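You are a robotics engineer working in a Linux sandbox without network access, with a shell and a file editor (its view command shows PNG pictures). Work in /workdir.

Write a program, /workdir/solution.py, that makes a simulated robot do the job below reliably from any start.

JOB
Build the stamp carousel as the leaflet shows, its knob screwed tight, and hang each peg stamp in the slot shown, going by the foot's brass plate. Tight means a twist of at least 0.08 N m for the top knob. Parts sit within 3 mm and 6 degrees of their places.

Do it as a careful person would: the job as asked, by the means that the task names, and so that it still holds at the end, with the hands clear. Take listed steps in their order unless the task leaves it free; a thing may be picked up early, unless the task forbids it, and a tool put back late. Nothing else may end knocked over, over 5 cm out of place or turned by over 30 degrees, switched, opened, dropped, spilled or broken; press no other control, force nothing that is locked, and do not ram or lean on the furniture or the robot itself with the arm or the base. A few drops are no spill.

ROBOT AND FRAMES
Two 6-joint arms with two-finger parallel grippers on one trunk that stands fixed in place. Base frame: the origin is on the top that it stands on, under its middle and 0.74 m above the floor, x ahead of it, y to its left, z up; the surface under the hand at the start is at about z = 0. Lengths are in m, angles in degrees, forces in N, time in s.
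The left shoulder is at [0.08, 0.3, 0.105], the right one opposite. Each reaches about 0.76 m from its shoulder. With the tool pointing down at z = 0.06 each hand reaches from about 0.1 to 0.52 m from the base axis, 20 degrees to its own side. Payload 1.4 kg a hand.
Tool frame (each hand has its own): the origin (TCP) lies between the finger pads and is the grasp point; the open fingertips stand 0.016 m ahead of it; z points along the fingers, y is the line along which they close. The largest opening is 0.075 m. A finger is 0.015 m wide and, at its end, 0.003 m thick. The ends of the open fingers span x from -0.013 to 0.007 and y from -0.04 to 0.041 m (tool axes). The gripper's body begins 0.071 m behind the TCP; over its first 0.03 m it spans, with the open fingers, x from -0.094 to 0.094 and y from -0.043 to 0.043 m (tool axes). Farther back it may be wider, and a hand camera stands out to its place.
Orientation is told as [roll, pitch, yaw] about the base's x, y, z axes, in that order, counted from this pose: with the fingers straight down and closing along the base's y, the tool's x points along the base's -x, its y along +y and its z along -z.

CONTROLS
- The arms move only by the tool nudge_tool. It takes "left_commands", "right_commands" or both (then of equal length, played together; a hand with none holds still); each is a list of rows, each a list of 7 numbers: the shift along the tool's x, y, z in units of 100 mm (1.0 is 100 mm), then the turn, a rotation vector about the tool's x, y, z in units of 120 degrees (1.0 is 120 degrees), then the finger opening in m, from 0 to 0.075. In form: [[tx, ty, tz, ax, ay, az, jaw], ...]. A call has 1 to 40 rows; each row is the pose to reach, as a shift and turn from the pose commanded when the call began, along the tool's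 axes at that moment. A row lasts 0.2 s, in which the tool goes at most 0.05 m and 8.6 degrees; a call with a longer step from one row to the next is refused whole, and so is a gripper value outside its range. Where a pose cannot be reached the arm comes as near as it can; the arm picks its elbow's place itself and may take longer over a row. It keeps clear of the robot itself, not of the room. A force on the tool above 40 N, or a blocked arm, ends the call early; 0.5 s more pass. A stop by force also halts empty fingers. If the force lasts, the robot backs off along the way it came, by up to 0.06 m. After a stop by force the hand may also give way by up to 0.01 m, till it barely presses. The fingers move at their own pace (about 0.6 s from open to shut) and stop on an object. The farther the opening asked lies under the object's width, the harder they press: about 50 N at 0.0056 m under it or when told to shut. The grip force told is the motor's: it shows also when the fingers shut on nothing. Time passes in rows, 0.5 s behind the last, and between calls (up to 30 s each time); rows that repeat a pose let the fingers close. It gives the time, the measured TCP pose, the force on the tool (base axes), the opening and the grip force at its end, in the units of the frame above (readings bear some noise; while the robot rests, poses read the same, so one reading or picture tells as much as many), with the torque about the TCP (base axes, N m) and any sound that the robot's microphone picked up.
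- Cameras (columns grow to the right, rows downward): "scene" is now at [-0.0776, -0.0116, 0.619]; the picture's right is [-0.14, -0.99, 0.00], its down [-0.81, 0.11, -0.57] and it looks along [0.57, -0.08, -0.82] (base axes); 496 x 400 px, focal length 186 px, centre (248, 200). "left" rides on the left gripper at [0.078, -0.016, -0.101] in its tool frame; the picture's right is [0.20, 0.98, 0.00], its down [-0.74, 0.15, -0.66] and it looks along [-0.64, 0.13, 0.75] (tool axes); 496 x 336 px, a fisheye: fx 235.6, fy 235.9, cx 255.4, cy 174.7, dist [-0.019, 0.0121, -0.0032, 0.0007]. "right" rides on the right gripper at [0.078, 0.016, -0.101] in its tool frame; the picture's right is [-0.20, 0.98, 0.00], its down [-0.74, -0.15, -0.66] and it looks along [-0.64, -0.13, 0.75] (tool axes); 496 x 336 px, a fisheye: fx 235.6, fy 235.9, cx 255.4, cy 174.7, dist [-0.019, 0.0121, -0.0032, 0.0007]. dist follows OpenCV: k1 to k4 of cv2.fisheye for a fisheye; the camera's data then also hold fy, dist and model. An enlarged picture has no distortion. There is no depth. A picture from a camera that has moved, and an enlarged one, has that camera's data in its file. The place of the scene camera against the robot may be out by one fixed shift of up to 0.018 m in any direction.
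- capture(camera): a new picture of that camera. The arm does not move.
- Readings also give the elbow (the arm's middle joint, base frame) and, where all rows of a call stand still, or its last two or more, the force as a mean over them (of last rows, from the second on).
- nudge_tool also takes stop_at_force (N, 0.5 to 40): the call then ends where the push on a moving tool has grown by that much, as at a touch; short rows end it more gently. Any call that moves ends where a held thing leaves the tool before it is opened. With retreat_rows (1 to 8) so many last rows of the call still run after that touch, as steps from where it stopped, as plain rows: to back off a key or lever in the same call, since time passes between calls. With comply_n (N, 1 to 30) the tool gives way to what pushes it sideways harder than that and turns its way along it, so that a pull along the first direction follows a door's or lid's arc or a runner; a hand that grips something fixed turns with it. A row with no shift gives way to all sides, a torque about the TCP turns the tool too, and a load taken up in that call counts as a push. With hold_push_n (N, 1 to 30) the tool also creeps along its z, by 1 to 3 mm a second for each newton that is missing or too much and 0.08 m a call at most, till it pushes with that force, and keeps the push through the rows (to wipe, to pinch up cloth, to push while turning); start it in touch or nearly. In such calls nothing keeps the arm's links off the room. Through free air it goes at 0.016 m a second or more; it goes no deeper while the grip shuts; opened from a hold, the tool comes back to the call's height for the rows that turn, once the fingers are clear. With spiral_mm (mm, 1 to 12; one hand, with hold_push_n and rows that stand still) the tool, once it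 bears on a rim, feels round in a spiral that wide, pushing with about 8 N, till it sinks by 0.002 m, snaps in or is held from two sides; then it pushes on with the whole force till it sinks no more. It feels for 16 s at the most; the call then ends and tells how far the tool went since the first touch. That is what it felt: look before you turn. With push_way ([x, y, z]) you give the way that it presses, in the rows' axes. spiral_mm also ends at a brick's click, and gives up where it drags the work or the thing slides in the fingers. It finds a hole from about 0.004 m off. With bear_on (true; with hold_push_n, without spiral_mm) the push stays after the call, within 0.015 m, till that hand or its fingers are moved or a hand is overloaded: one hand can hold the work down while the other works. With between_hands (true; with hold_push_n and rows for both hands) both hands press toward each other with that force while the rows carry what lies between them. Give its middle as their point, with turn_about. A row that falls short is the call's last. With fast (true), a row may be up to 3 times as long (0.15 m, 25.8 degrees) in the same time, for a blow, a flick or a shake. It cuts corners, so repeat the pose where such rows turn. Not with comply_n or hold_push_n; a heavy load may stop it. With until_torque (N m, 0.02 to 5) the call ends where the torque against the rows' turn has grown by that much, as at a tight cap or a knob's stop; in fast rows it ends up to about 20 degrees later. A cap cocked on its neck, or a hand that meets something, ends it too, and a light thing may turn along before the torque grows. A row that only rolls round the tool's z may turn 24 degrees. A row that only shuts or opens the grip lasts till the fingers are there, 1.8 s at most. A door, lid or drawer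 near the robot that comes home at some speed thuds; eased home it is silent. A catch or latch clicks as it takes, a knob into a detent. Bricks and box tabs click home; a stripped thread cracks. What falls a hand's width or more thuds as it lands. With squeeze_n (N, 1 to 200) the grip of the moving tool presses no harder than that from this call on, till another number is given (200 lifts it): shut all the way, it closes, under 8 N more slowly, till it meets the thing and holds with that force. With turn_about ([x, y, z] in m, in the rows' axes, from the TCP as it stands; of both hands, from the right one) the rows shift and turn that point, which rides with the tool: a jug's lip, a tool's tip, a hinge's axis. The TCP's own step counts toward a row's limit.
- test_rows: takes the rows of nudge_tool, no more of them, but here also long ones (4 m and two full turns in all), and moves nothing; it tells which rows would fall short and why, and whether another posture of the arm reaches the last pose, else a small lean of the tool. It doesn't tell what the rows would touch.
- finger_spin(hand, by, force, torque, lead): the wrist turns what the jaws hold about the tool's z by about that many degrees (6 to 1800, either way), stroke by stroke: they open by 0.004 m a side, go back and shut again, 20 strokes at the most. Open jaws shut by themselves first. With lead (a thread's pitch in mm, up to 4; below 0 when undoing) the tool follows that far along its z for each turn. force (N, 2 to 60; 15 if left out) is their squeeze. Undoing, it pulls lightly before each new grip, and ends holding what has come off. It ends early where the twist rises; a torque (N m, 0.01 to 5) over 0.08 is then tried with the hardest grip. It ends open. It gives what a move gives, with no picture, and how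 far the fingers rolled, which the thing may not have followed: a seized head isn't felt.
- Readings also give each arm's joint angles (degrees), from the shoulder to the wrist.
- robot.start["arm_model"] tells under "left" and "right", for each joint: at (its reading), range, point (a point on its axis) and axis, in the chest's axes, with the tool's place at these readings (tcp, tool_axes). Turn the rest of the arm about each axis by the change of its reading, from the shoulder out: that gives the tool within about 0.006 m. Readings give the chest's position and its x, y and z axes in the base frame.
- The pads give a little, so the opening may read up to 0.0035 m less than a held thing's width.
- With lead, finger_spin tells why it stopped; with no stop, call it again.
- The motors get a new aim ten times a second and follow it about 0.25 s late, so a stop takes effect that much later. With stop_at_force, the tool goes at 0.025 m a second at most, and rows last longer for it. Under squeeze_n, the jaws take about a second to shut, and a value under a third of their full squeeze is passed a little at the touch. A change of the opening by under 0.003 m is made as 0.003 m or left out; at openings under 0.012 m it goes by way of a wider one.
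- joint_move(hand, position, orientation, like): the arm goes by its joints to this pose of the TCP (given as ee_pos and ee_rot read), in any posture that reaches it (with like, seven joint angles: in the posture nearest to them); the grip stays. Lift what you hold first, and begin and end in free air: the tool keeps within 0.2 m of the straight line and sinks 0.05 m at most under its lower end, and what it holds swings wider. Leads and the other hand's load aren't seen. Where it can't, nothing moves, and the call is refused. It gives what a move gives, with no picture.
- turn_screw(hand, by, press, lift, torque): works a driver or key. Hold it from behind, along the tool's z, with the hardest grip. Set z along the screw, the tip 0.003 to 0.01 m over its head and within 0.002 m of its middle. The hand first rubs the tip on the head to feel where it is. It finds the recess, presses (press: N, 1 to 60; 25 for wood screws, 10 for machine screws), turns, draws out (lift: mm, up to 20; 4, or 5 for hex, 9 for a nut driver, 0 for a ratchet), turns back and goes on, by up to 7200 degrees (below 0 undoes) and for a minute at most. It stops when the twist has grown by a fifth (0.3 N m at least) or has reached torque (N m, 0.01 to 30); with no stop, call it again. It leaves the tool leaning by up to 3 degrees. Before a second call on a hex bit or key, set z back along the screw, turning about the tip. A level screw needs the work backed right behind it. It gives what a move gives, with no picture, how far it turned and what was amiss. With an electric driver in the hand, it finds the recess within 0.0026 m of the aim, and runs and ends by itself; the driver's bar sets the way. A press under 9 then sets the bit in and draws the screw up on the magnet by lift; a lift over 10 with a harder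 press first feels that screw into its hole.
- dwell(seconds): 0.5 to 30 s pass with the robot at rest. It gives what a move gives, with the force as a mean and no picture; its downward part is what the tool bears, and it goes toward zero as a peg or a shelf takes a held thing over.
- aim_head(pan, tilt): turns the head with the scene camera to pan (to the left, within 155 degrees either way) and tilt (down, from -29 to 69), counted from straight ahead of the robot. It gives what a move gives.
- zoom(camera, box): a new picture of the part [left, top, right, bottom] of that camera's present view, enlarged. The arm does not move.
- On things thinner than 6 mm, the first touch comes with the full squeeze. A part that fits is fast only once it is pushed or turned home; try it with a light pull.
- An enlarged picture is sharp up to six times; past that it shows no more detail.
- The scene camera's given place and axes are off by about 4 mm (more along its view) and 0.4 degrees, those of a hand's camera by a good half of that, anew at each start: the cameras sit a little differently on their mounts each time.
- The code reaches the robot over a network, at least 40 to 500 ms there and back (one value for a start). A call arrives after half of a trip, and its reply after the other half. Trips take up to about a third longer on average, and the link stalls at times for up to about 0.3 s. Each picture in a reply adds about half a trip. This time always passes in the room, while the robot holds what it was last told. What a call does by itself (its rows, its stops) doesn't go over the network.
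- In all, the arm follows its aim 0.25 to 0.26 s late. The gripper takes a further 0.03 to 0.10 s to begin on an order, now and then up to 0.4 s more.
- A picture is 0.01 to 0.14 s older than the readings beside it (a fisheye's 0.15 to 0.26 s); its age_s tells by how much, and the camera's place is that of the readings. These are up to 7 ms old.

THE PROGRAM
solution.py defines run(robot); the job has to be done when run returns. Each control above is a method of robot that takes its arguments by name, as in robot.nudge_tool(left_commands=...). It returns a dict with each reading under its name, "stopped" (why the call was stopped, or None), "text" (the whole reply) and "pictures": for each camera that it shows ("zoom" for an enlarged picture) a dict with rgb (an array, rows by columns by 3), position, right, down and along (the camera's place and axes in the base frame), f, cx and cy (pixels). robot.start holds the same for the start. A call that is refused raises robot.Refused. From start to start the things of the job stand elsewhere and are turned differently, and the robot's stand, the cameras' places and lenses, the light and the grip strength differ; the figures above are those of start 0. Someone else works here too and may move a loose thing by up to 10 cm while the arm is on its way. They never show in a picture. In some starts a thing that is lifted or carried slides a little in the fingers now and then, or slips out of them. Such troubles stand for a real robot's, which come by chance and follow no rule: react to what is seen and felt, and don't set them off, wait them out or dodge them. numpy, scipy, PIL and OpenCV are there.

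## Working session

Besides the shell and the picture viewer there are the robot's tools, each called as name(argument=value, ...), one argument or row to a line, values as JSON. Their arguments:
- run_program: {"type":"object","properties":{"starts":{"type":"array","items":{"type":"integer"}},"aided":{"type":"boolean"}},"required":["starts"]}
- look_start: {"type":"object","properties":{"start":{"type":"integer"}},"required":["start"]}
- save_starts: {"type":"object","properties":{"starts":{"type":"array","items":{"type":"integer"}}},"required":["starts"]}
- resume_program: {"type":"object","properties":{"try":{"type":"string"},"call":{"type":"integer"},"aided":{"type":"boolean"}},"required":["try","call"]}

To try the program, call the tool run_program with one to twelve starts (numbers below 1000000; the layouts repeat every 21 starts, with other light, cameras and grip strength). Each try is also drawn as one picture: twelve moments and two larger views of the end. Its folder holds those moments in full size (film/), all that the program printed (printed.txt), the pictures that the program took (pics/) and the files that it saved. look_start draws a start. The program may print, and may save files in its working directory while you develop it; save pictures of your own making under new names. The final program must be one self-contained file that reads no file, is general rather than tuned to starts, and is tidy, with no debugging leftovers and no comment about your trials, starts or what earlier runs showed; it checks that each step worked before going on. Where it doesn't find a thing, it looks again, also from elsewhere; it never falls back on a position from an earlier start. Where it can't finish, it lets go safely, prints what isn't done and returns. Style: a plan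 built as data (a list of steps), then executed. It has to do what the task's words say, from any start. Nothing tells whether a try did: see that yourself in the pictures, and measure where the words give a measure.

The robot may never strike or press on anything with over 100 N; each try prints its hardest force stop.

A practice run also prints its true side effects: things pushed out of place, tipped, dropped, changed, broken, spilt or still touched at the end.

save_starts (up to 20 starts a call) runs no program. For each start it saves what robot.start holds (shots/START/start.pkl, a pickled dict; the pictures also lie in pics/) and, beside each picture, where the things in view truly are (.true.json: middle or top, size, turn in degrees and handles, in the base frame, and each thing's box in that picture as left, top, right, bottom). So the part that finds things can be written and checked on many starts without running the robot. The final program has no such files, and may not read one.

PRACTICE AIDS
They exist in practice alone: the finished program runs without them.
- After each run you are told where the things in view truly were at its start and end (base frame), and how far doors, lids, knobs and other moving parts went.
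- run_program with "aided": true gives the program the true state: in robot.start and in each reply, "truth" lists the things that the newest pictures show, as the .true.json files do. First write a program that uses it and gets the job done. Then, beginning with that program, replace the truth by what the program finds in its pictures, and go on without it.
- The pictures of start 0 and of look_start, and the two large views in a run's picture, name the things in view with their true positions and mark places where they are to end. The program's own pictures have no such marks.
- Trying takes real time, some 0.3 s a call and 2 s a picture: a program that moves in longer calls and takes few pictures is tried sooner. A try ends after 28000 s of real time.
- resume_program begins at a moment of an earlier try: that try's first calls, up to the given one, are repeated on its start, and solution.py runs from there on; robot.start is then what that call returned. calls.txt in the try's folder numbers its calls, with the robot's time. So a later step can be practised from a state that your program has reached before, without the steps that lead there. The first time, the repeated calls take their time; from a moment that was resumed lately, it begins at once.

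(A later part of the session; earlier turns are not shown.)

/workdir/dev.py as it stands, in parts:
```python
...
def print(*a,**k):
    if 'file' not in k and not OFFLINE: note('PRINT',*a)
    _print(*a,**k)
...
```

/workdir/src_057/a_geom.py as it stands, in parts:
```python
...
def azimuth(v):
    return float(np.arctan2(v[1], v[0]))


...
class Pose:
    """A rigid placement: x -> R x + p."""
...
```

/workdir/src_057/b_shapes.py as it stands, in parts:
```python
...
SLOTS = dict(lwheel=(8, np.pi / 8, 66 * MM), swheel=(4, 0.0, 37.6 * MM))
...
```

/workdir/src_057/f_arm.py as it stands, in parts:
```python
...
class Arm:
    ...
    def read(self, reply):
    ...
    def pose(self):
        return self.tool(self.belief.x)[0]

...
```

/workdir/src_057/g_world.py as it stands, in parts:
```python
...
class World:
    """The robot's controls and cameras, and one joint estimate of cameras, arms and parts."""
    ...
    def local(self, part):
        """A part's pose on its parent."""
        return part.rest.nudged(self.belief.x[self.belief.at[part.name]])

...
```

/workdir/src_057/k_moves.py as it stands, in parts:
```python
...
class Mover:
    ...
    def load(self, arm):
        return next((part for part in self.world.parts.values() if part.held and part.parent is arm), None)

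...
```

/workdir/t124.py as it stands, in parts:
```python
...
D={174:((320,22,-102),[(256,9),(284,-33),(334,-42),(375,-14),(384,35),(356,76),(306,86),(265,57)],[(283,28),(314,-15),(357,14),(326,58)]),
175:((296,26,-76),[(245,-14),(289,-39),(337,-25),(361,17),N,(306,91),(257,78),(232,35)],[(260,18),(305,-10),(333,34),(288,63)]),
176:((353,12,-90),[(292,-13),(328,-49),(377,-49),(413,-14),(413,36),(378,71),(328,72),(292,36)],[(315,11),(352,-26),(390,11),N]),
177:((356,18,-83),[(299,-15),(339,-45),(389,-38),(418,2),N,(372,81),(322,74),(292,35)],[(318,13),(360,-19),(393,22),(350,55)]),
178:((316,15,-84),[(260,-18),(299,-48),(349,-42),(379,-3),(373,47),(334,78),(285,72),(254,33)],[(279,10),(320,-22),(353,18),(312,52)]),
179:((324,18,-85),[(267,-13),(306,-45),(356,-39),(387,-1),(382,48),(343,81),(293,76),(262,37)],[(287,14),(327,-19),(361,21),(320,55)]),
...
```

View /workdir/o.png

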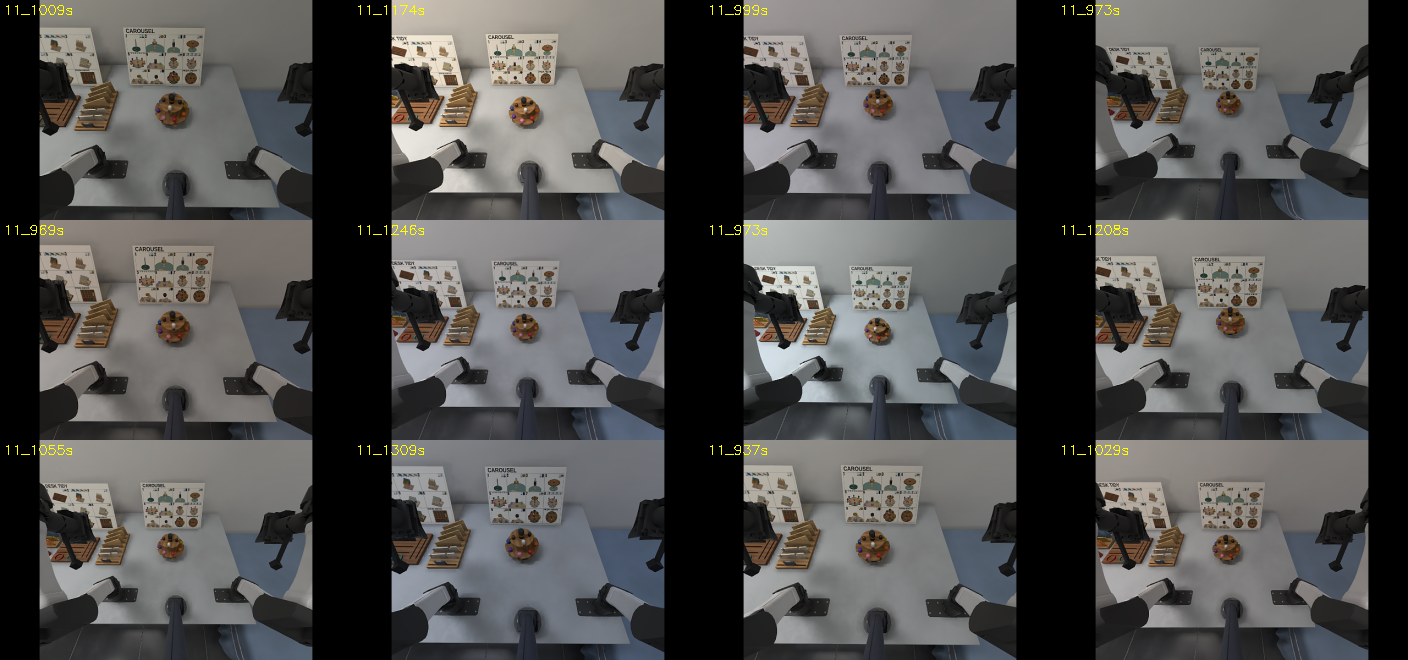

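```bash
cd /workdir; grep -n "SLOTS =" -A2 src/*.py; grep -n "DIM = " -A14 src/b_shapes.py; cat >> t124.py <<'EOF'
print()
W={174:((320,22,-11),(320,22,-101)),175:((297,26,-75),(296,26,-77)),176:((353,11,0),(353,11,-90)),177:((355,18,8),(356,18,-83)),178:((316,15,-84),(316,15,-84)),
179:((324,18,-84),(324,18,-85)),180:((310,17,-13),(310,17,-104)),181:((365,10,-91),(365,10,-91)),182:((335,33,-9),(334,33,-9)),183:((338,31,15),(338,31,-165)),184:((328,27,-84),(328,27,-85)),185:((324,32,-88),(323,32,-88))}
for s,((x,y,t),L,M) in D.items():
    for i,(w,P) in enumerate((('lwheel',L),('swheel',M))):
        n,first,r=S.SLOTS[w]; wx,wy,wt=W[s][i]; rel=(wt-t+45)%90-45
        rad=[];tan=[]
        for k,p in enumerate(P):
            if p:
                a=np.radians(t-90)+first+k*2*np.pi/n; d=np.array(p)-(x,y)
                rad.append(d@(np.cos(a),np.sin(a))-1e3*r); tan.append(d@(-np.sin(a),np.cos(a)))
        print(s,w,'wheel-foot turn',rel,'radial',np.round(rad,1),'tang',np.round(tan,1),'mean tang %.1f = %.1f deg'%(np.mean(tan),np.degrees(np.mean(tan)/r/1e3)))
EOF
python3 t124.py | tail -24
```

```text
src/b_shapes.py:94:SLOTS = dict(lwheel=(8, np.pi / 8, 66 * MM), swheel=(4, 0.0, 37.6 * MM))
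src/b_shapes.py-95-
src/b_shapes.py-96-
81:DIM = dict(
82-    foot=dict(R=56, h=12, z0=1.5, c=2.0, c2=3.0, x0=29.8, x1=46.2, w=19.3, s=8, z1=131.7, s2=5, z2=135.2, r=2.86, z3=146),
83-    collar=dict(r=13, h=8, c=0.6, b=6.7), sleeve=dict(r=10.3, h=36, c=0.5, b=6.65),
84-    lwheel=dict(R=83, w=9.6, i=61.4, m=3.4, t=4, r=11.8, h=18, s=8.6),
85-    swheel=dict(R=54.5, w=9.6, i=32.9, m=3.4, t=4, r=11.8, h=18, s=8.6),
86-    lstamp=dict(R=13.88, z0=2.1, z1=13.6, z2=15.5, n=4, z3=33.2, r=9.93, z4=46.5, z5=52.2),
87-    sstamp=dict(R=10, z0=1.8, z1=9.3, z2=11.2, n=4, z3=27.55, r=8.47, z4=40.6, z5=46.4),
88-    knob=dict(b=8.7, z0=6.1, r=12.9, z1=8, z2=20.8, t=10, h=24, hole=3.8))
89-LARGE = ('red', 'orange', 'yellow', 'green', 'teal', 'blue', 'purple', 'pink')
90-SMALL = ('white', 'black', 'grey', 'brown')
91-PART_NAMES = ('foot', 'lwheel', 'swheel', *LARGE, 'brown', 'black', 'grey', 'white',
92-              'collar1', 'collar2', 'sleeve1', 'sleeve2', 'knob')
93-# Number of slots, angle of the first from the square's side, and the radius at which a stamp hangs.
94-SLOTS = dict(lwheel=(8, np.pi / 8, 66 * MM), swheel=(4, 0.0, 37.6 * MM))
95-
174 lwheel wheel-foot turn 1 radial [-0.7 -0.3 -0.5 -0.3 -0.7 -1.1 -0.5 -0.8] tang [1.1 1.5 2.1 1.5 1.1 0.9 2.1 2.3] mean tang 1.6 = 1.4 deg
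174 swheel wheel-foot turn 1 radial [-0.2 -0.2  0.3 -1.1] tang [ 1.8  1.8 -0.1  1.6] mean tang 1.3 = 2.0 deg
175 lwheel wheel-foot turn 1 radial [-1.2 -0.7 -0.6 -0.4 -0.2 -1.  -1.4] tang [ 1.8  2.7  2.6  0.7 -0.3  0.4  0.6] mean tang 1.2 = 1.1 deg
175 swheel wheel-foot turn -1 radial [-0.7 -0.5  0.2  0.2] tang [-0.9  0.  -1.2 -1.2] mean tang -0.8 = -1.3 deg
176 lwheel wheel-foot turn 0 radial [-0.1 -0.1 -0.5 -0.6 -1.4 -1.9 -1.  -0.5] tang [-0.2  0.2 -1.2 -1.1 -0.8 -0.5  0.1  1.2] mean tang -0.3 = -0.2 deg
176 swheel wheel-foot turn 0 radial [ 0.4  0.4 -0.6] tang [ 1. -1. -1.] mean tang -0.3 = -0.5 deg
177 lwheel wheel-foot turn 1 radial [-0.1 -0.7 -1.  -2.  -1.  -0.5  0.2] tang [0.7 0.5 1.1 1.2 1.4 2.  0.7] mean tang 1.1 = 0.9 deg
177 swheel wheel-foot turn 0 radial [ 0.7 -0.4 -0.4 -0.1] tang [ 0.3 -0.5 -0.5  1.4] mean tang 0.2 = 0.3 deg
178 lwheel wheel-foot turn 0 radial [-1.  -0.8 -0.2 -0.5 -0.6 -0.5 -1.1 -1.4] tang [2.3 1.6 1.8 0.6 0.9 0.6 0.  0.4] mean tang 1.0 = 0.9 deg
178 swheel wheel-foot turn 0 radial [-0.3 -0.4 -0.5 -0.4] tang [ 1.1  0.1 -0.9  0.1] mean tang 0.1 = 0.2 deg
179 lwheel wheel-foot turn 1 radial [-1.1 -0.5 -0.7 -0.2 -0.7 -0.2 -0.2 -1.2] tang [ 1.2  1.8  2.1  0.8 -0.2  0.8  0.7  0.5] mean tang 1.0 = 0.8 deg
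179 swheel wheel-foot turn 0 radial [-0.4 -0.5 -0.5 -0.4] tang [ 0.8 -0.2 -0.2  0.8] mean tang 0.3 = 0.4 deg
180 lwheel wheel-foot turn 1 radial [-1.1 -1.4 -1.1 -0.6 -0.1  0.  -0.1 -0.8] tang [1.4 1.8 1.4 2.4 1.3 1.6 1.3 1. ] mean tang 1.5 = 1.3 deg
180 swheel wheel-foot turn 0 radial [-0.3 -0.5 -0.5  1.7] tang [-1.  -0.  -0.  -0.5] mean tang -0.4 = -0.6 deg
181 lwheel wheel-foot turn 0 radial [-1.  -0.1 -0.1  0.3 -0.8 -0.6 -1.7 -1. ] tang [ 1.3  1.4  0.9  0.5 -1.   0.1 -0.6  1. ] mean tang 0.4 = 0.4 deg
181 swheel wheel-foot turn 0 radial [-0.6 -0.6  0.4] tang [ 0.6 -0.4 -1.3] mean tang -0.3 = -0.5 deg
182 lwheel wheel-foot turn 0 radial [-0.3  0.  -0.3 -1.3 -1.5 -0.8 -1.2 -1.3] tang [-0.4 -0.6 -0.4 -0.3 -1.1 -1.1 -0.1 -0.3] mean tang -0.5 = -0.4 deg
182 swheel wheel-foot turn 0 radial [-0.1  0.  -1.1 -0.3] tang [-0.1 -1.1 -0.3  0.8] mean tang -0.2 = -0.3 deg
183 lwheel wheel-foot turn 0 radial [-1.2 -0.5  0.2  0.6 -1.2 -1.  -1.4] tang [ 0.7  0.6  0.9 -0.3 -1.6 -0.7 -0.6] mean tang -0.1 = -0.1 deg
183 swheel wheel-foot turn 0 radial [-1.2  0.7  0.5 -0.5] tang [ 0.6  0.1 -0.9 -0.6] mean tang -0.2 = -0.3 deg
184 lwheel wheel-foot turn 1 radial [-0.7 -1.5 -0.7 -0.8 -0.7 -0.5 -0.2 -0.2] tang [-0.2  1.5  2.1  2.7  2.1  1.8  0.7  0.8] mean tang 1.4 = 1.2 deg
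184 swheel wheel-foot turn 0 radial [-0.4 -0.5 -0.5 -0.4] tang [ 0.8 -0.2 -0.2  0.8] mean tang 0.3 = 0.4 deg
185 lwheel wheel-foot turn 1 radial [-1.6 -0.6 -0.7 -0.3 -0.2 -0.8 -1.1 -1.2] tang [2.6 3.2 2.2 2.3 0.8 1.  1.2 1.9] mean tang 1.9 = 1.6 deg
185 swheel wheel-foot turn 1 radial [-0.6 -0.6  0.4 -0.6] tang [1.4 1.4 0.3 0.4] mean tang 0.8 = 1.3 deg
```

```bash
cd /workdir; f=$(find shots -name "*.true.json" | head -1); head -c 900 $f; echo; cat > t125.py <<'EOF'
import numpy as np, io, contextlib
with contextlib.redirect_stdout(io.StringIO()):
    from t124 import D,W,S
print('against the wheel as reported, and against a wheel fitted to its own stamps')
for s,((x,y,t),L,M) in D.items():
    e=[];f=[]
    for i,(w,P) in enumerate((('lwheel',L),('swheel',M))):
        n,first,r=S.SLOTS[w]; wx,wy,wt=W[s][i]; rel=(wt-t+45)%90-45
        k=np.array([k for k,p in enumerate(P) if p]); z=np.array([complex(*p) for p in P if p])
        u=1e3*r*np.exp(1j*(np.radians(t+rel-90)+first+k*2*np.pi/n))
        e+=list(abs(z-complex(wx,wy)-u))
        a=np.angle(((z-z.mean())*np.conj(u-u.mean())).sum()); f+=list(abs(z-z.mean()-(u-u.mean())*np.exp(1j*a)))
    print(s,'worst %.1f  fitted %.1f'%(max(e),max(f)))
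# what rounding alone gives for a perfect carousel
g=np.random.default_rng(0); worst=[]
for _ in range(20000):
    c=complex(*g.uniform(300,340,2)); t=g.uniform(-105,-75); u=66*np.exp(1j*(np.pi/8+np.arange(8)*np.pi/4))
    z=c+u*np.exp(1j*np.radians(t)); worst.append(abs(np.round(z)-np.round(c)-u*np.exp(1j*np.radians(round(t)))).max())
print('rounding alone: median %.1f, 95%% %.1f, max %.1f'%(np.median(worst),np.percentile(worst,95),max(worst)))
EOF
python3 t125.py; grep -h "^DONE the large" runs/053_start*/dev.txt | awk '{print $(NF-8),$(NF-7),$(NF-6)}' | head -5; for d in runs/053_start*; do grep "^DONE the large" $d/dev.txt | tail -1 | cut -c1-110; done; cat dev.py | head -90
```

```text
{"time_s": 0.0, "things": [{"name": "carousel foot", "centre": [0.34, 0.037, 0.073], "size": [0.112, 0.112, 0.146], "yaw": -91.0, "tilt": 0, "foot_top_z": [0.0, 0.146], "box": [214, 158, 246, 200]}, {"name": "brass collar", "centre": [0.497, 0.301, 0.004], "size": [0.026, 0.026, 0.008], "yaw": 155.0, "tilt": 0, "foot_top_z": [0.0, 0.008], "box": [157, 152, 165, 158]}, {"name": "spindle sleeve", "centre": [0.415, 0.201, 0.018], "size": [0.021, 0.021, 0.036], "yaw": -160.0, "tilt": 0, "foot_top_z": [0.0, 0.036], "box": [180, 163, 188, 174]}, {"name": "large slotted wheel", "centre": [0.419, -0.228, 0.009], "size": [0.166, 0.166, 0.018], "yaw": -90.0, "tilt": 0, "foot_top_z": [0.0, 0.018], "box": [279, 150, 325, 185]}, {"name": "spindle sleeve", "centre": [0.498, 0.11, 0.018], "size": [0.021, 0.021, 0.036], "yaw": 154.0, "tilt": 0, "foot_top_z": [0.0, 0.036], "box": [207, 145, 214, 156]}, {
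against the wheel as reported, and against a wheel fitted to its own stamps
174 worst 1.5  fitted 1.0
175 worst 1.5  fitted 1.6
176 worst 1.6  fitted 1.1
177 worst 1.5  fitted 1.3
178 worst 2.5  fitted 1.2
179 worst 1.5  fitted 1.5
180 worst 1.8  fitted 0.9
181 worst 1.8  fitted 1.3
182 worst 1.8  fitted 1.6
183 worst 1.5  fitted 1.3
184 worst 1.8  fitted 1.2
185 worst 1.4  fitted 1.3
rounding alone: median 1.0, 95% 1.3, max 1.8
[0. 0.2 0.4]
0.3 -0.6 0.1]
0.3 -2.3 -0.2]
1.9 -2. -0.3]
0.4 -0.4 -0.1]
DONE the large pink stamp off [-0.2 -0.8  0.1] [-0.  0.  0.] wheel [ 0.1 -0.2  0.1] calls 19 real 28 cpu 2
DONE the large pink stamp off [-0.1 -0.7  0.1] [ 0.1 -0.1  0. ] wheel [-0.  -0.2 -0.2] calls 19 real 29 cpu 2
DONE the large yellow stamp off [-0.6 -0.4 -0. ] [-0.7  0.3  0. ] wheel [0.7 0.3 0.1] calls 19 real 33 cpu 1
DONE the large orange stamp off [-0.8  0.3 -0. ] [-1.1  2.   0. ] wheel [-0.2  0.2  1.1] calls 45 real 67 cpu 
DONE the large yellow stamp off [-0.6  0.6 -0. ] [-0.7 -0.   0. ] wheel [0.4 0.2 0.2] calls 19 real 28 cpu 1
DONE the large yellow stamp off [-0.9 -0.1 -0.1] [-0.7  1.6 -0. ] wheel [0.2 0.3 0.4] calls 21 real 34 cpu 1
DONE the large pink stamp off [-0.1 -0.6  0.1] [-0.   0.1  0. ] wheel [ 0.1 -0.3 -0.5] calls 19 real 30 cpu 2
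DONE the large yellow stamp off [-0.8  0.6 -0. ] [-0.6  1.7 -0. ] wheel [0.2 0.2 0.2] calls 19 real 30 cpu 2
DONE the large pink stamp off [-0.3 -0.7  0.1] [ 0.  -0.1  0. ] wheel [ 0.1 -0.2  0.1] calls 20 real 32 cpu 2
DONE the large yellow stamp off [-0.8  0.5 -0.1] [-0.8  1.8  0. ] wheel [0.  0.1 0.6] calls 20 real 34 cpu 2
DONE the large pink stamp off [-0.2 -0.4  0.1] [ 0.1 -0.2 -0. ] wheel [ 0.  -0.2 -0.1] calls 19 real 34 cpu 2
DONE the large pink stamp off [-0.3 -0.7  0. ] [-0.  -0.3 -0. ] wheel [ 0.2 -0.2  0.2] calls 20 real 30 cpu 2

# ======== dev helpers
import pickle, time, os, traceback
class Logged:
    def __init__(s, robot):
        s.robot=robot; s.start=robot.start; s.Refused=robot.Refused; s.log=[]; s.n=0
    def __getattr__(s, name):
        f=getattr(s.robot,name)
        def g(**kw):
            t=time.time(); s.n+=1
            r=f(**kw)
            k={a:b for a,b in r.items() if a not in('pictures',)}
            k['pictures']={c:{a:b for a,b in p.items() if a!='rgb'} for c,p in r.get('pictures',{}).items()}
            s.log.append((name,kw,k,time.time()-t))
            return r
        return g
    def save(s): pickle.dump(s.log,open('log.pkl','wb'))
OFFLINE=os.path.basename(os.getcwd())=='workdir'; SNAP=True
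_LOG=open('/dev/null' if OFFLINE else 'dev.txt','w')
def note(*a): print(*a,file=_LOG,flush=True)
np.set_printoptions(precision=1,suppress=True,linewidth=200)
_U=np.repeat([1e3,57.3],3)
def _overlay(w,s):
    view=s.view; im=(255*(view.rgb[:,:,::-1]/255.)**0.7).astype('u1'); x=w.belief.x
    for o in outlines(view,w.camera(s.camera,view,x)[0],{k:b[:2] for k,b in w.bodies(s.camera,x).items()}):
        if o.piece.material=='robot' or o.piece.kind=='rim': continue
        for p in o.uv[o.free]: cv2.circle(im,tuple(np.round(p*8).astype(int)),5,(0,255,0),-1,cv2.LINE_AA,3)
    return im
_measure=World.measure; _fit=World.fit
def _ff(w,*a,**k):
    r=_fit(w,*a,**k)
    if getattr(w,'_grab',False): w.tallies=r[2]; w._grab=False
    return r
World.fit=_ff
def _m(w,s,*a,**k):
    w._grab=True
    if k.get('aligned') or OFFLINE: return _measure(w,s,*a,**k)
    os.makedirs('m',exist_ok=True); n=w.robot.n
    if SNAP: st=state_of(w); st['P']=st['P']; st['camera']=s.camera; st['names']=a[0] if a else None; pickle.dump(st,open(f'm/{n:04d}.pkl','wb'))
    before=w.frames(w.belief.x); v=_measure(w,s,*a,**k); after=w.frames(w.belief.x)
    cv2.imwrite(f'm/{n:04d}.jpg',_overlay(w,s))
    t=f'{n} see {s.camera} {"zoom" if s.view.dist is None else "full"} n={sum(x.found for x in w.tallies.values()):.0f} low='+','.join(f'{k}:{x.share:.2f}/{x.count:.0f}'+'!'*(v.get(k)==False) for k,x in w.tallies.items() if x.share<0.65 and x.count>6)
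    for a in w.arms.values():
        if a.name==s.camera: t+=f' dtool={before[a][0].twist_to(after[a][0])*_U}'
    for p in w.parts.values():
        if p.known and isinstance(p.parent,Arm) and w.foot.known:
            L=w.local(p); F=w.pose(w.foot).inverse()@w.pose(p); sp=w.tallies.get(p.name,Tally()); sp=sp.share,sp.count
            t+=f' held {p.name} {sp[0]:.2f}/{sp[1]:.0f} off={w.belief.x[w.belief.at[p.name]]*_U} onfoot={F.p*1e3} lean={F.axis[:2]*57.3}'+(f' yaw={azimuth(F.R[:,0])/DEG:.1f}' if p.keyed else '')
    note(t); return v
World.measure=_m
_play=Mover.play
def _r(m,arm,aims,**k):
    def log(stopped):
        r=[e for e in m.world.robot.log[-2:] if e[0]=='nudge_tool'][-1][2]
        note(f"{m.world.robot.n} move {arm.name} {len(aims)} t={r['clock']} at={arm.pose.p*1e3} miss={arm.reading.twist_to(aims[-1])*_U} w={arm.opening*1e3:.1f} F={r[arm.name+'_wrist_force']} T={r[arm.name+'_torque']}",r['stopped'] or '',r.get('sound') or r.get('sounds') or [l for l in r['text'].split('\n') if 'sound' in l or 'hear' in l] or '')
    try: r=_play(m,arm,aims,**k)
    except Trouble: log(None); raise
    log(r); return r
Mover.play=_r
_print=print
def print(*a,**k):
    if 'file' not in k and not OFFLINE: note('PRINT',*a)
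    _print(*a,**k)
_take=Worker.take
def _t(k,part,pick):
    note('=====',part.name,pick.grip.arm.name,'tilt %.0f spin %.0f cost %.1f/%.1f'%(pick.grip.tilt/DEG*np.sign(pick.grip.on_part.axis[0]),pick.spin/DEG,pick.cost,pick.crowding),'at',k.world.pose(part).p*1e3,'out',pick.way_out*1e3); return _take(k,part,pick)
Worker.take=_t
_find=Finder.find
_tried=Finder.tried
def _b(f,part,pose,**k):
    r=_tried(f,part,pose,**k); f.__dict__.setdefault('scores',{}); f.scores[part.name]=max(f.scores.get(part.name,0),r[0]); return r
def _f(f,parts,least):
    parts=list(parts); f.scores={}; r=_find(f,parts,least); w=f.world
    note('find',f.sighting.camera,'zoom'*(f.sighting.view.dist is None),' '.join(f"{p.name}:{f.scores.get(p.name,0):.2f}"+(f'@{w.pose(p).p*1e3}{w.pose(p).axis}' if p.known and p.last_place is not None else '') for p in parts)); return r
Finder.find=_f; Finder.tried=_b
_do=Builder.persist
def _d(k,name,action,*args):
    t=time.time(); c=time.process_time(); n=k.world.robot.n; _do(k,name,action,*args); w=k.world
    job=args[0] if args and isinstance(args[0],Job) else None
    use='calls %d real %.0f cpu %.0f'%(w.robot.n-n,time.time()-t,time.process_time()-c)
    if job and job.done:
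        L=w.local(job.part); home=job.seat(w,job.part).home; v=Pose(job.part.pivot*UP); d=(home@v).inverse()@L@v
        W=w.parts['swheel' if w.parts['swheel'].mounted else 'lwheel']
        note('DONE',job.name,'off',d.p*1e3,rotvec(d.R)/DEG,'wheel',rotvec(w.local(W).R)/DEG if W.mounted else '',use)
    else: note('FAILED' if job else 'END',name,use)
    checkpoint(k,name)
Builder.persist=_d
_glide=Mover.glide
PLAN=make_plan()
def _pp(p): return p.p,p.R
```

```bash
cd /workdir; sed -n 90,140p dev.py; ls runs/053_start163/*.pkl | head -40
```

```text
def _pp(p): return p.p,p.R
def state_of(w,worker=None):
    return dict(x=w.belief.x.copy(),P=w.belief.P.astype('f8' if worker else 'f4'),white=w.white,fence=w.fence,clutter=w.clutter,n=w.robot.n,
        views={k:dict(v.__dict__,rgb=None,stated=(v.stated.p,v.stated.R)) for k,v in w.full_view.items()},
        parts={k:(p.parent.name if p.parent else None,(p.rest.p,p.rest.R) if p.rest is not None else None) for k,p in w.parts.items()},
        extra={k:{a:b for a,b in p.__dict__.items() if isinstance(b,(bool,int,float,str)) or a=='last_place'} for k,p in w.parts.items()},
        readings={k:(a.reading.p,a.reading.R,a.joints,a.opening) for k,a in w.arms.items()},
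        commands={k:(_pp(a.command),a.droop.copy(),[_pp(p) for p in a.way_back]) for k,a in w.arms.items()},
        jobs={j.name:j.part.name for s in PLAN for j in s if j.part},done={j.name:j.done for s in PLAN for j in s},
        arms={k:(a.lag,a.base_angle,a.mount.p,a.mount.R,a.jaw) for k,a in w.arms.items()})
def set_state(w,st,wk=None):
    w.belief.x,w.belief.P,w.white,w.fence=st['x'].copy(),st['P'].astype(float),st['white'],st['fence']
    w.clutter=st.get('clutter',[])
    for k,d in st['views'].items(): v=View.__new__(View); v.__dict__=dict(d,stated=Pose(*d['stated'])); w.full_view[k]=v
    for k,(par,rest) in st['parts'].items():
        p=w.parts[k]; p.parent=w.arms.get(par) or w.parts.get(par); p.rest=rest and Pose(*rest); p.__dict__.update(st.get('extra',{}).get(k,{}))
    for k,(lag,b,p,R,j) in st['arms'].items():
        a=w.arms[k]; a.lag,a.base_angle,a.mount,a.jaw=lag,b,Pose(p,R),j
        if 'readings' in st: r=st['readings'][k]; a.reading,a.joints,a.opening=Pose(r[0],r[1]),r[2],r[3]
        a.mishaps=[]; a.held_width=a.opening
        if 'commands' in st: c=st['commands'][k]; a.command,a.droop,a.way_back=Pose(*c[0]),c[1].copy(),[Pose(*p) for p in c[2]]
    for s in PLAN:
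        for j in s: j.part=w.parts.get(st.get('jobs',{}).get(j.name)); j.done=st.get('done',{}).get(j.name,bool(j.part and j.part.mounted)); j.looks=0
def checkpoint(worker,label):
    w=worker.world; w.call('dwell',seconds=0.5)
    pickle.dump(state_of(w,worker),open(f'ck{w.robot.n}.pkl','wb')); note('CHECKPOINT',w.robot.n,label); w.robot.save()
def restore(robot,run,n):
    f=f'/workdir/runs/{run}/ck{n}.pkl'; st=pickle.load(open(f if os.path.exists(f) else f'/workdir/runs/{run}/m/{n:04d}.pkl','rb')); first=robot.start
    robot.start=pickle.load(open(f'/workdir/runs/{run}/start.pkl','rb')); pickle.dump(robot.start,open('start.pkl','wb'))
    open('first.txt','w').write(str(n)); w=World(robot); robot.n=n; wk=Builder(w); set_state(w,st,wk)
    return wk
def begin(robot):
    pickle.dump(dict(robot.start),open('start.pkl','wb')); return Builder(World(robot))
START=int(os.getcwd().split('start')[-1]) if 'start' in os.path.basename(os.getcwd()) else -1
def tb(): return 'CRASH '+'\n'.join(l[:150] for l in traceback.format_exc().split('\n') if not set(l.strip())<=set('~^'))
def run(robot):
    robot=Logged(robot)
    try: begin(robot).build(PLAN)
    except Exception: note(tb()); _print('CRASH')
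    finally: robot.save()
def go_on(k):
    jobs=[j for s in PLAN for j in s]
    for step in PLAN+[jobs]:
        if not all(j.done for j in step) or step is jobs:
            if not k.complete(step): break
    k.persist('clearing the hands',k.wind_up); print([j.name for j in jobs if not j.done])
_rank=Finder.ranking
def _rk(f,part,earlier=()):
    r=_rank(f,part,earlier)
    if part.strayed and r: note('  rank',part.name,' '.join(f'{s:.2f}@{p(part.middle*UP)*1e3}{p.axis}' for s,p in r[:3]))
    return r
runs/053_start163/ck116.pkl
runs/053_start163/ck137.pkl
runs/053_start163/ck158.pkl
runs/053_start163/ck180.pkl
runs/053_start163/ck199.pkl
runs/053_start163/ck221.pkl
runs/053_start163/ck241.pkl
runs/053_start163/ck261.pkl
runs/053_start163/ck281.pkl
runs/053_start163/ck284.pkl
runs/053_start163/ck310.pkl
runs/053_start163/ck336.pkl
runs/053_start163/ck357.pkl
runs/053_start163/ck381.pkl
runs/053_start163/ck39.pkl
runs/053_start163/ck40.pkl
runs/053_start163/ck403.pkl
runs/053_start163/ck424.pkl
runs/053_start163/ck427.pkl
runs/053_start163/ck452.pkl
runs/053_start163/ck572.pkl
runs/053_start163/ck575.pkl
runs/053_start163/ck576.pkl
runs/053_start163/ck66.pkl
runs/053_start163/ck87.pkl
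runs/053_start163/log.pkl
runs/053_start163/start.pkl
```

```bash
cd /workdir; cat > t126.py <<'EOF'
import pickle, glob, re, numpy as np, solution as S
class R:
    def __init__(s,st): s.start=st
for d in sorted(glob.glob('runs/053_start*')):
    start=pickle.load(open(d+'/start.pkl','rb')); w=S.World(R(start))
    labels=re.findall(r'CHECKPOINT (\d+) (.*)',open(d+'/dev.txt').read()); out=[]
    for n,l in labels:
        if l in ('the large wheel','the inspection','the small wheel','the upper collar','the knob'):
            st=pickle.load(open(f'{d}/ck{n}.pkl','rb')); w.belief.x=st['x']
            for k,(par,rest) in st['parts'].items():
                p=w.parts[k]; p.parent=w.arms.get(par) or w.parts.get(par); p.rest=rest and S.Pose(*rest)
            out.append('%s %.1f/%.1f'%(l[4:11],(np.degrees(S.azimuth(w.pose(w.foot).R[:,0]))+90+180)%360-180,np.degrees(S.azimuth(w.local(w.parts['lwheel']).R[:,0]))))
    print(d[-3:],int(d[-3:])%21,' | '.join(out))
EOF
python3 t126.py; python3 - <<'EOF'
import glob,json
for f in sorted(glob.glob('/workdir/shots/*/pics/*scene*.true.json'),key=lambda f:int(f.split('/')[3])):
    t=json.load(open(f))['things'][0]; print(int(f.split('/')[3])%21,t['yaw'],end='; ')
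EOF
```

```text
153 6 large w -106.2/0.4 | inspect -105.5/-0.1 | small w -105.7/0.2 | inspect -106.0/0.4 | upper c -106.1/0.3 | knob -105.6/0.1 | inspect -105.8/0.1
163 16 large w -84.2/0.2 | inspect -84.0/-0.1 | small w -84.0/-0.2 | inspect -83.8/-0.2 | upper c -84.0/-0.1 | knob -84.3/0.0 | inspect -84.2/0.0
164 17 large w -87.9/-0.1 | inspect -87.6/0.3 | small w -87.8/0.4 | inspect -88.0/0.9 | upper c -88.0/0.8 | knob -88.3/0.8 | inspect -88.3/0.8
165 18 large w -83.8/0.1 | inspect -83.9/0.9 | small w -84.2/1.3 | inspect -84.5/1.4 | upper c -84.3/1.3 | knob -84.6/1.4 | inspect -84.4/1.4
166 19 large w -102.4/-0.1 | inspect -99.0/0.2 | small w -100.0/1.4 | inspect -100.1/1.4 | upper c -100.3/1.4 | knob -99.5/1.1 | inspect -99.8/1.1
167 20 large w -100.4/0.0 | inspect -99.4/0.2 | small w -99.7/0.6 | inspect -99.8/0.6 | upper c -99.9/0.6 | knob -100.2/0.8 | inspect -100.2/0.8
168 0 large w -88.3/0.4 | inspect -88.0/-0.5 | small w -88.3/-0.1 | inspect -88.3/-0.0 | upper c -88.5/-0.1 | knob -88.5/-0.0 | inspect -88.4/-0.0
169 1 large w -81.7/0.2 | inspect -81.7/0.5 | small w -81.2/-0.1 | inspect -80.8/-0.4 | upper c -81.0/-0.4 | knob -81.0/-0.4 | inspect -81.0/-0.4
170 2 large w -84.2/0.1 | inspect -84.1/0.2 | small w -84.4/0.3 | inspect -84.1/0.3 | upper c -84.3/0.3 | knob -84.5/0.2 | inspect -84.4/0.2
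171 3 large w -91.3/0.1 | inspect -91.3/0.4 | small w -91.7/1.0 | inspect -91.7/1.0 | upper c -91.7/0.7 | knob -92.0/1.0 | inspect -91.9/1.0
172 4 large w -85.6/0.1 | inspect -85.6/-0.1 | small w -85.5/-0.2 | inspect -85.3/-0.4 | upper c -85.4/-0.4 | knob -85.3/-0.3 | inspect -85.5/-0.3
173 5 large w -83.8/-0.2 | inspect -83.7/0.3 | small w -83.7/0.5 | inspect -83.9/0.6 | upper c -84.0/0.6 | knob -84.3/0.8 | inspect -84.3/0.8
0 -89.0; 1 -82.0; 2 -84.0; 3 -91.0; 4 -86.0; 5 -84.0; 6 -101.0; 7 -76.0; 8 -90.0; 9 -83.0; 10 -82.0; 11 -85.0; 12 -104.0; 13 -91.0; 14 -99.0; 15 -75.0; 16 -84.0; 17 -88.0; 18 -85.0; 19 -99.0; 
```

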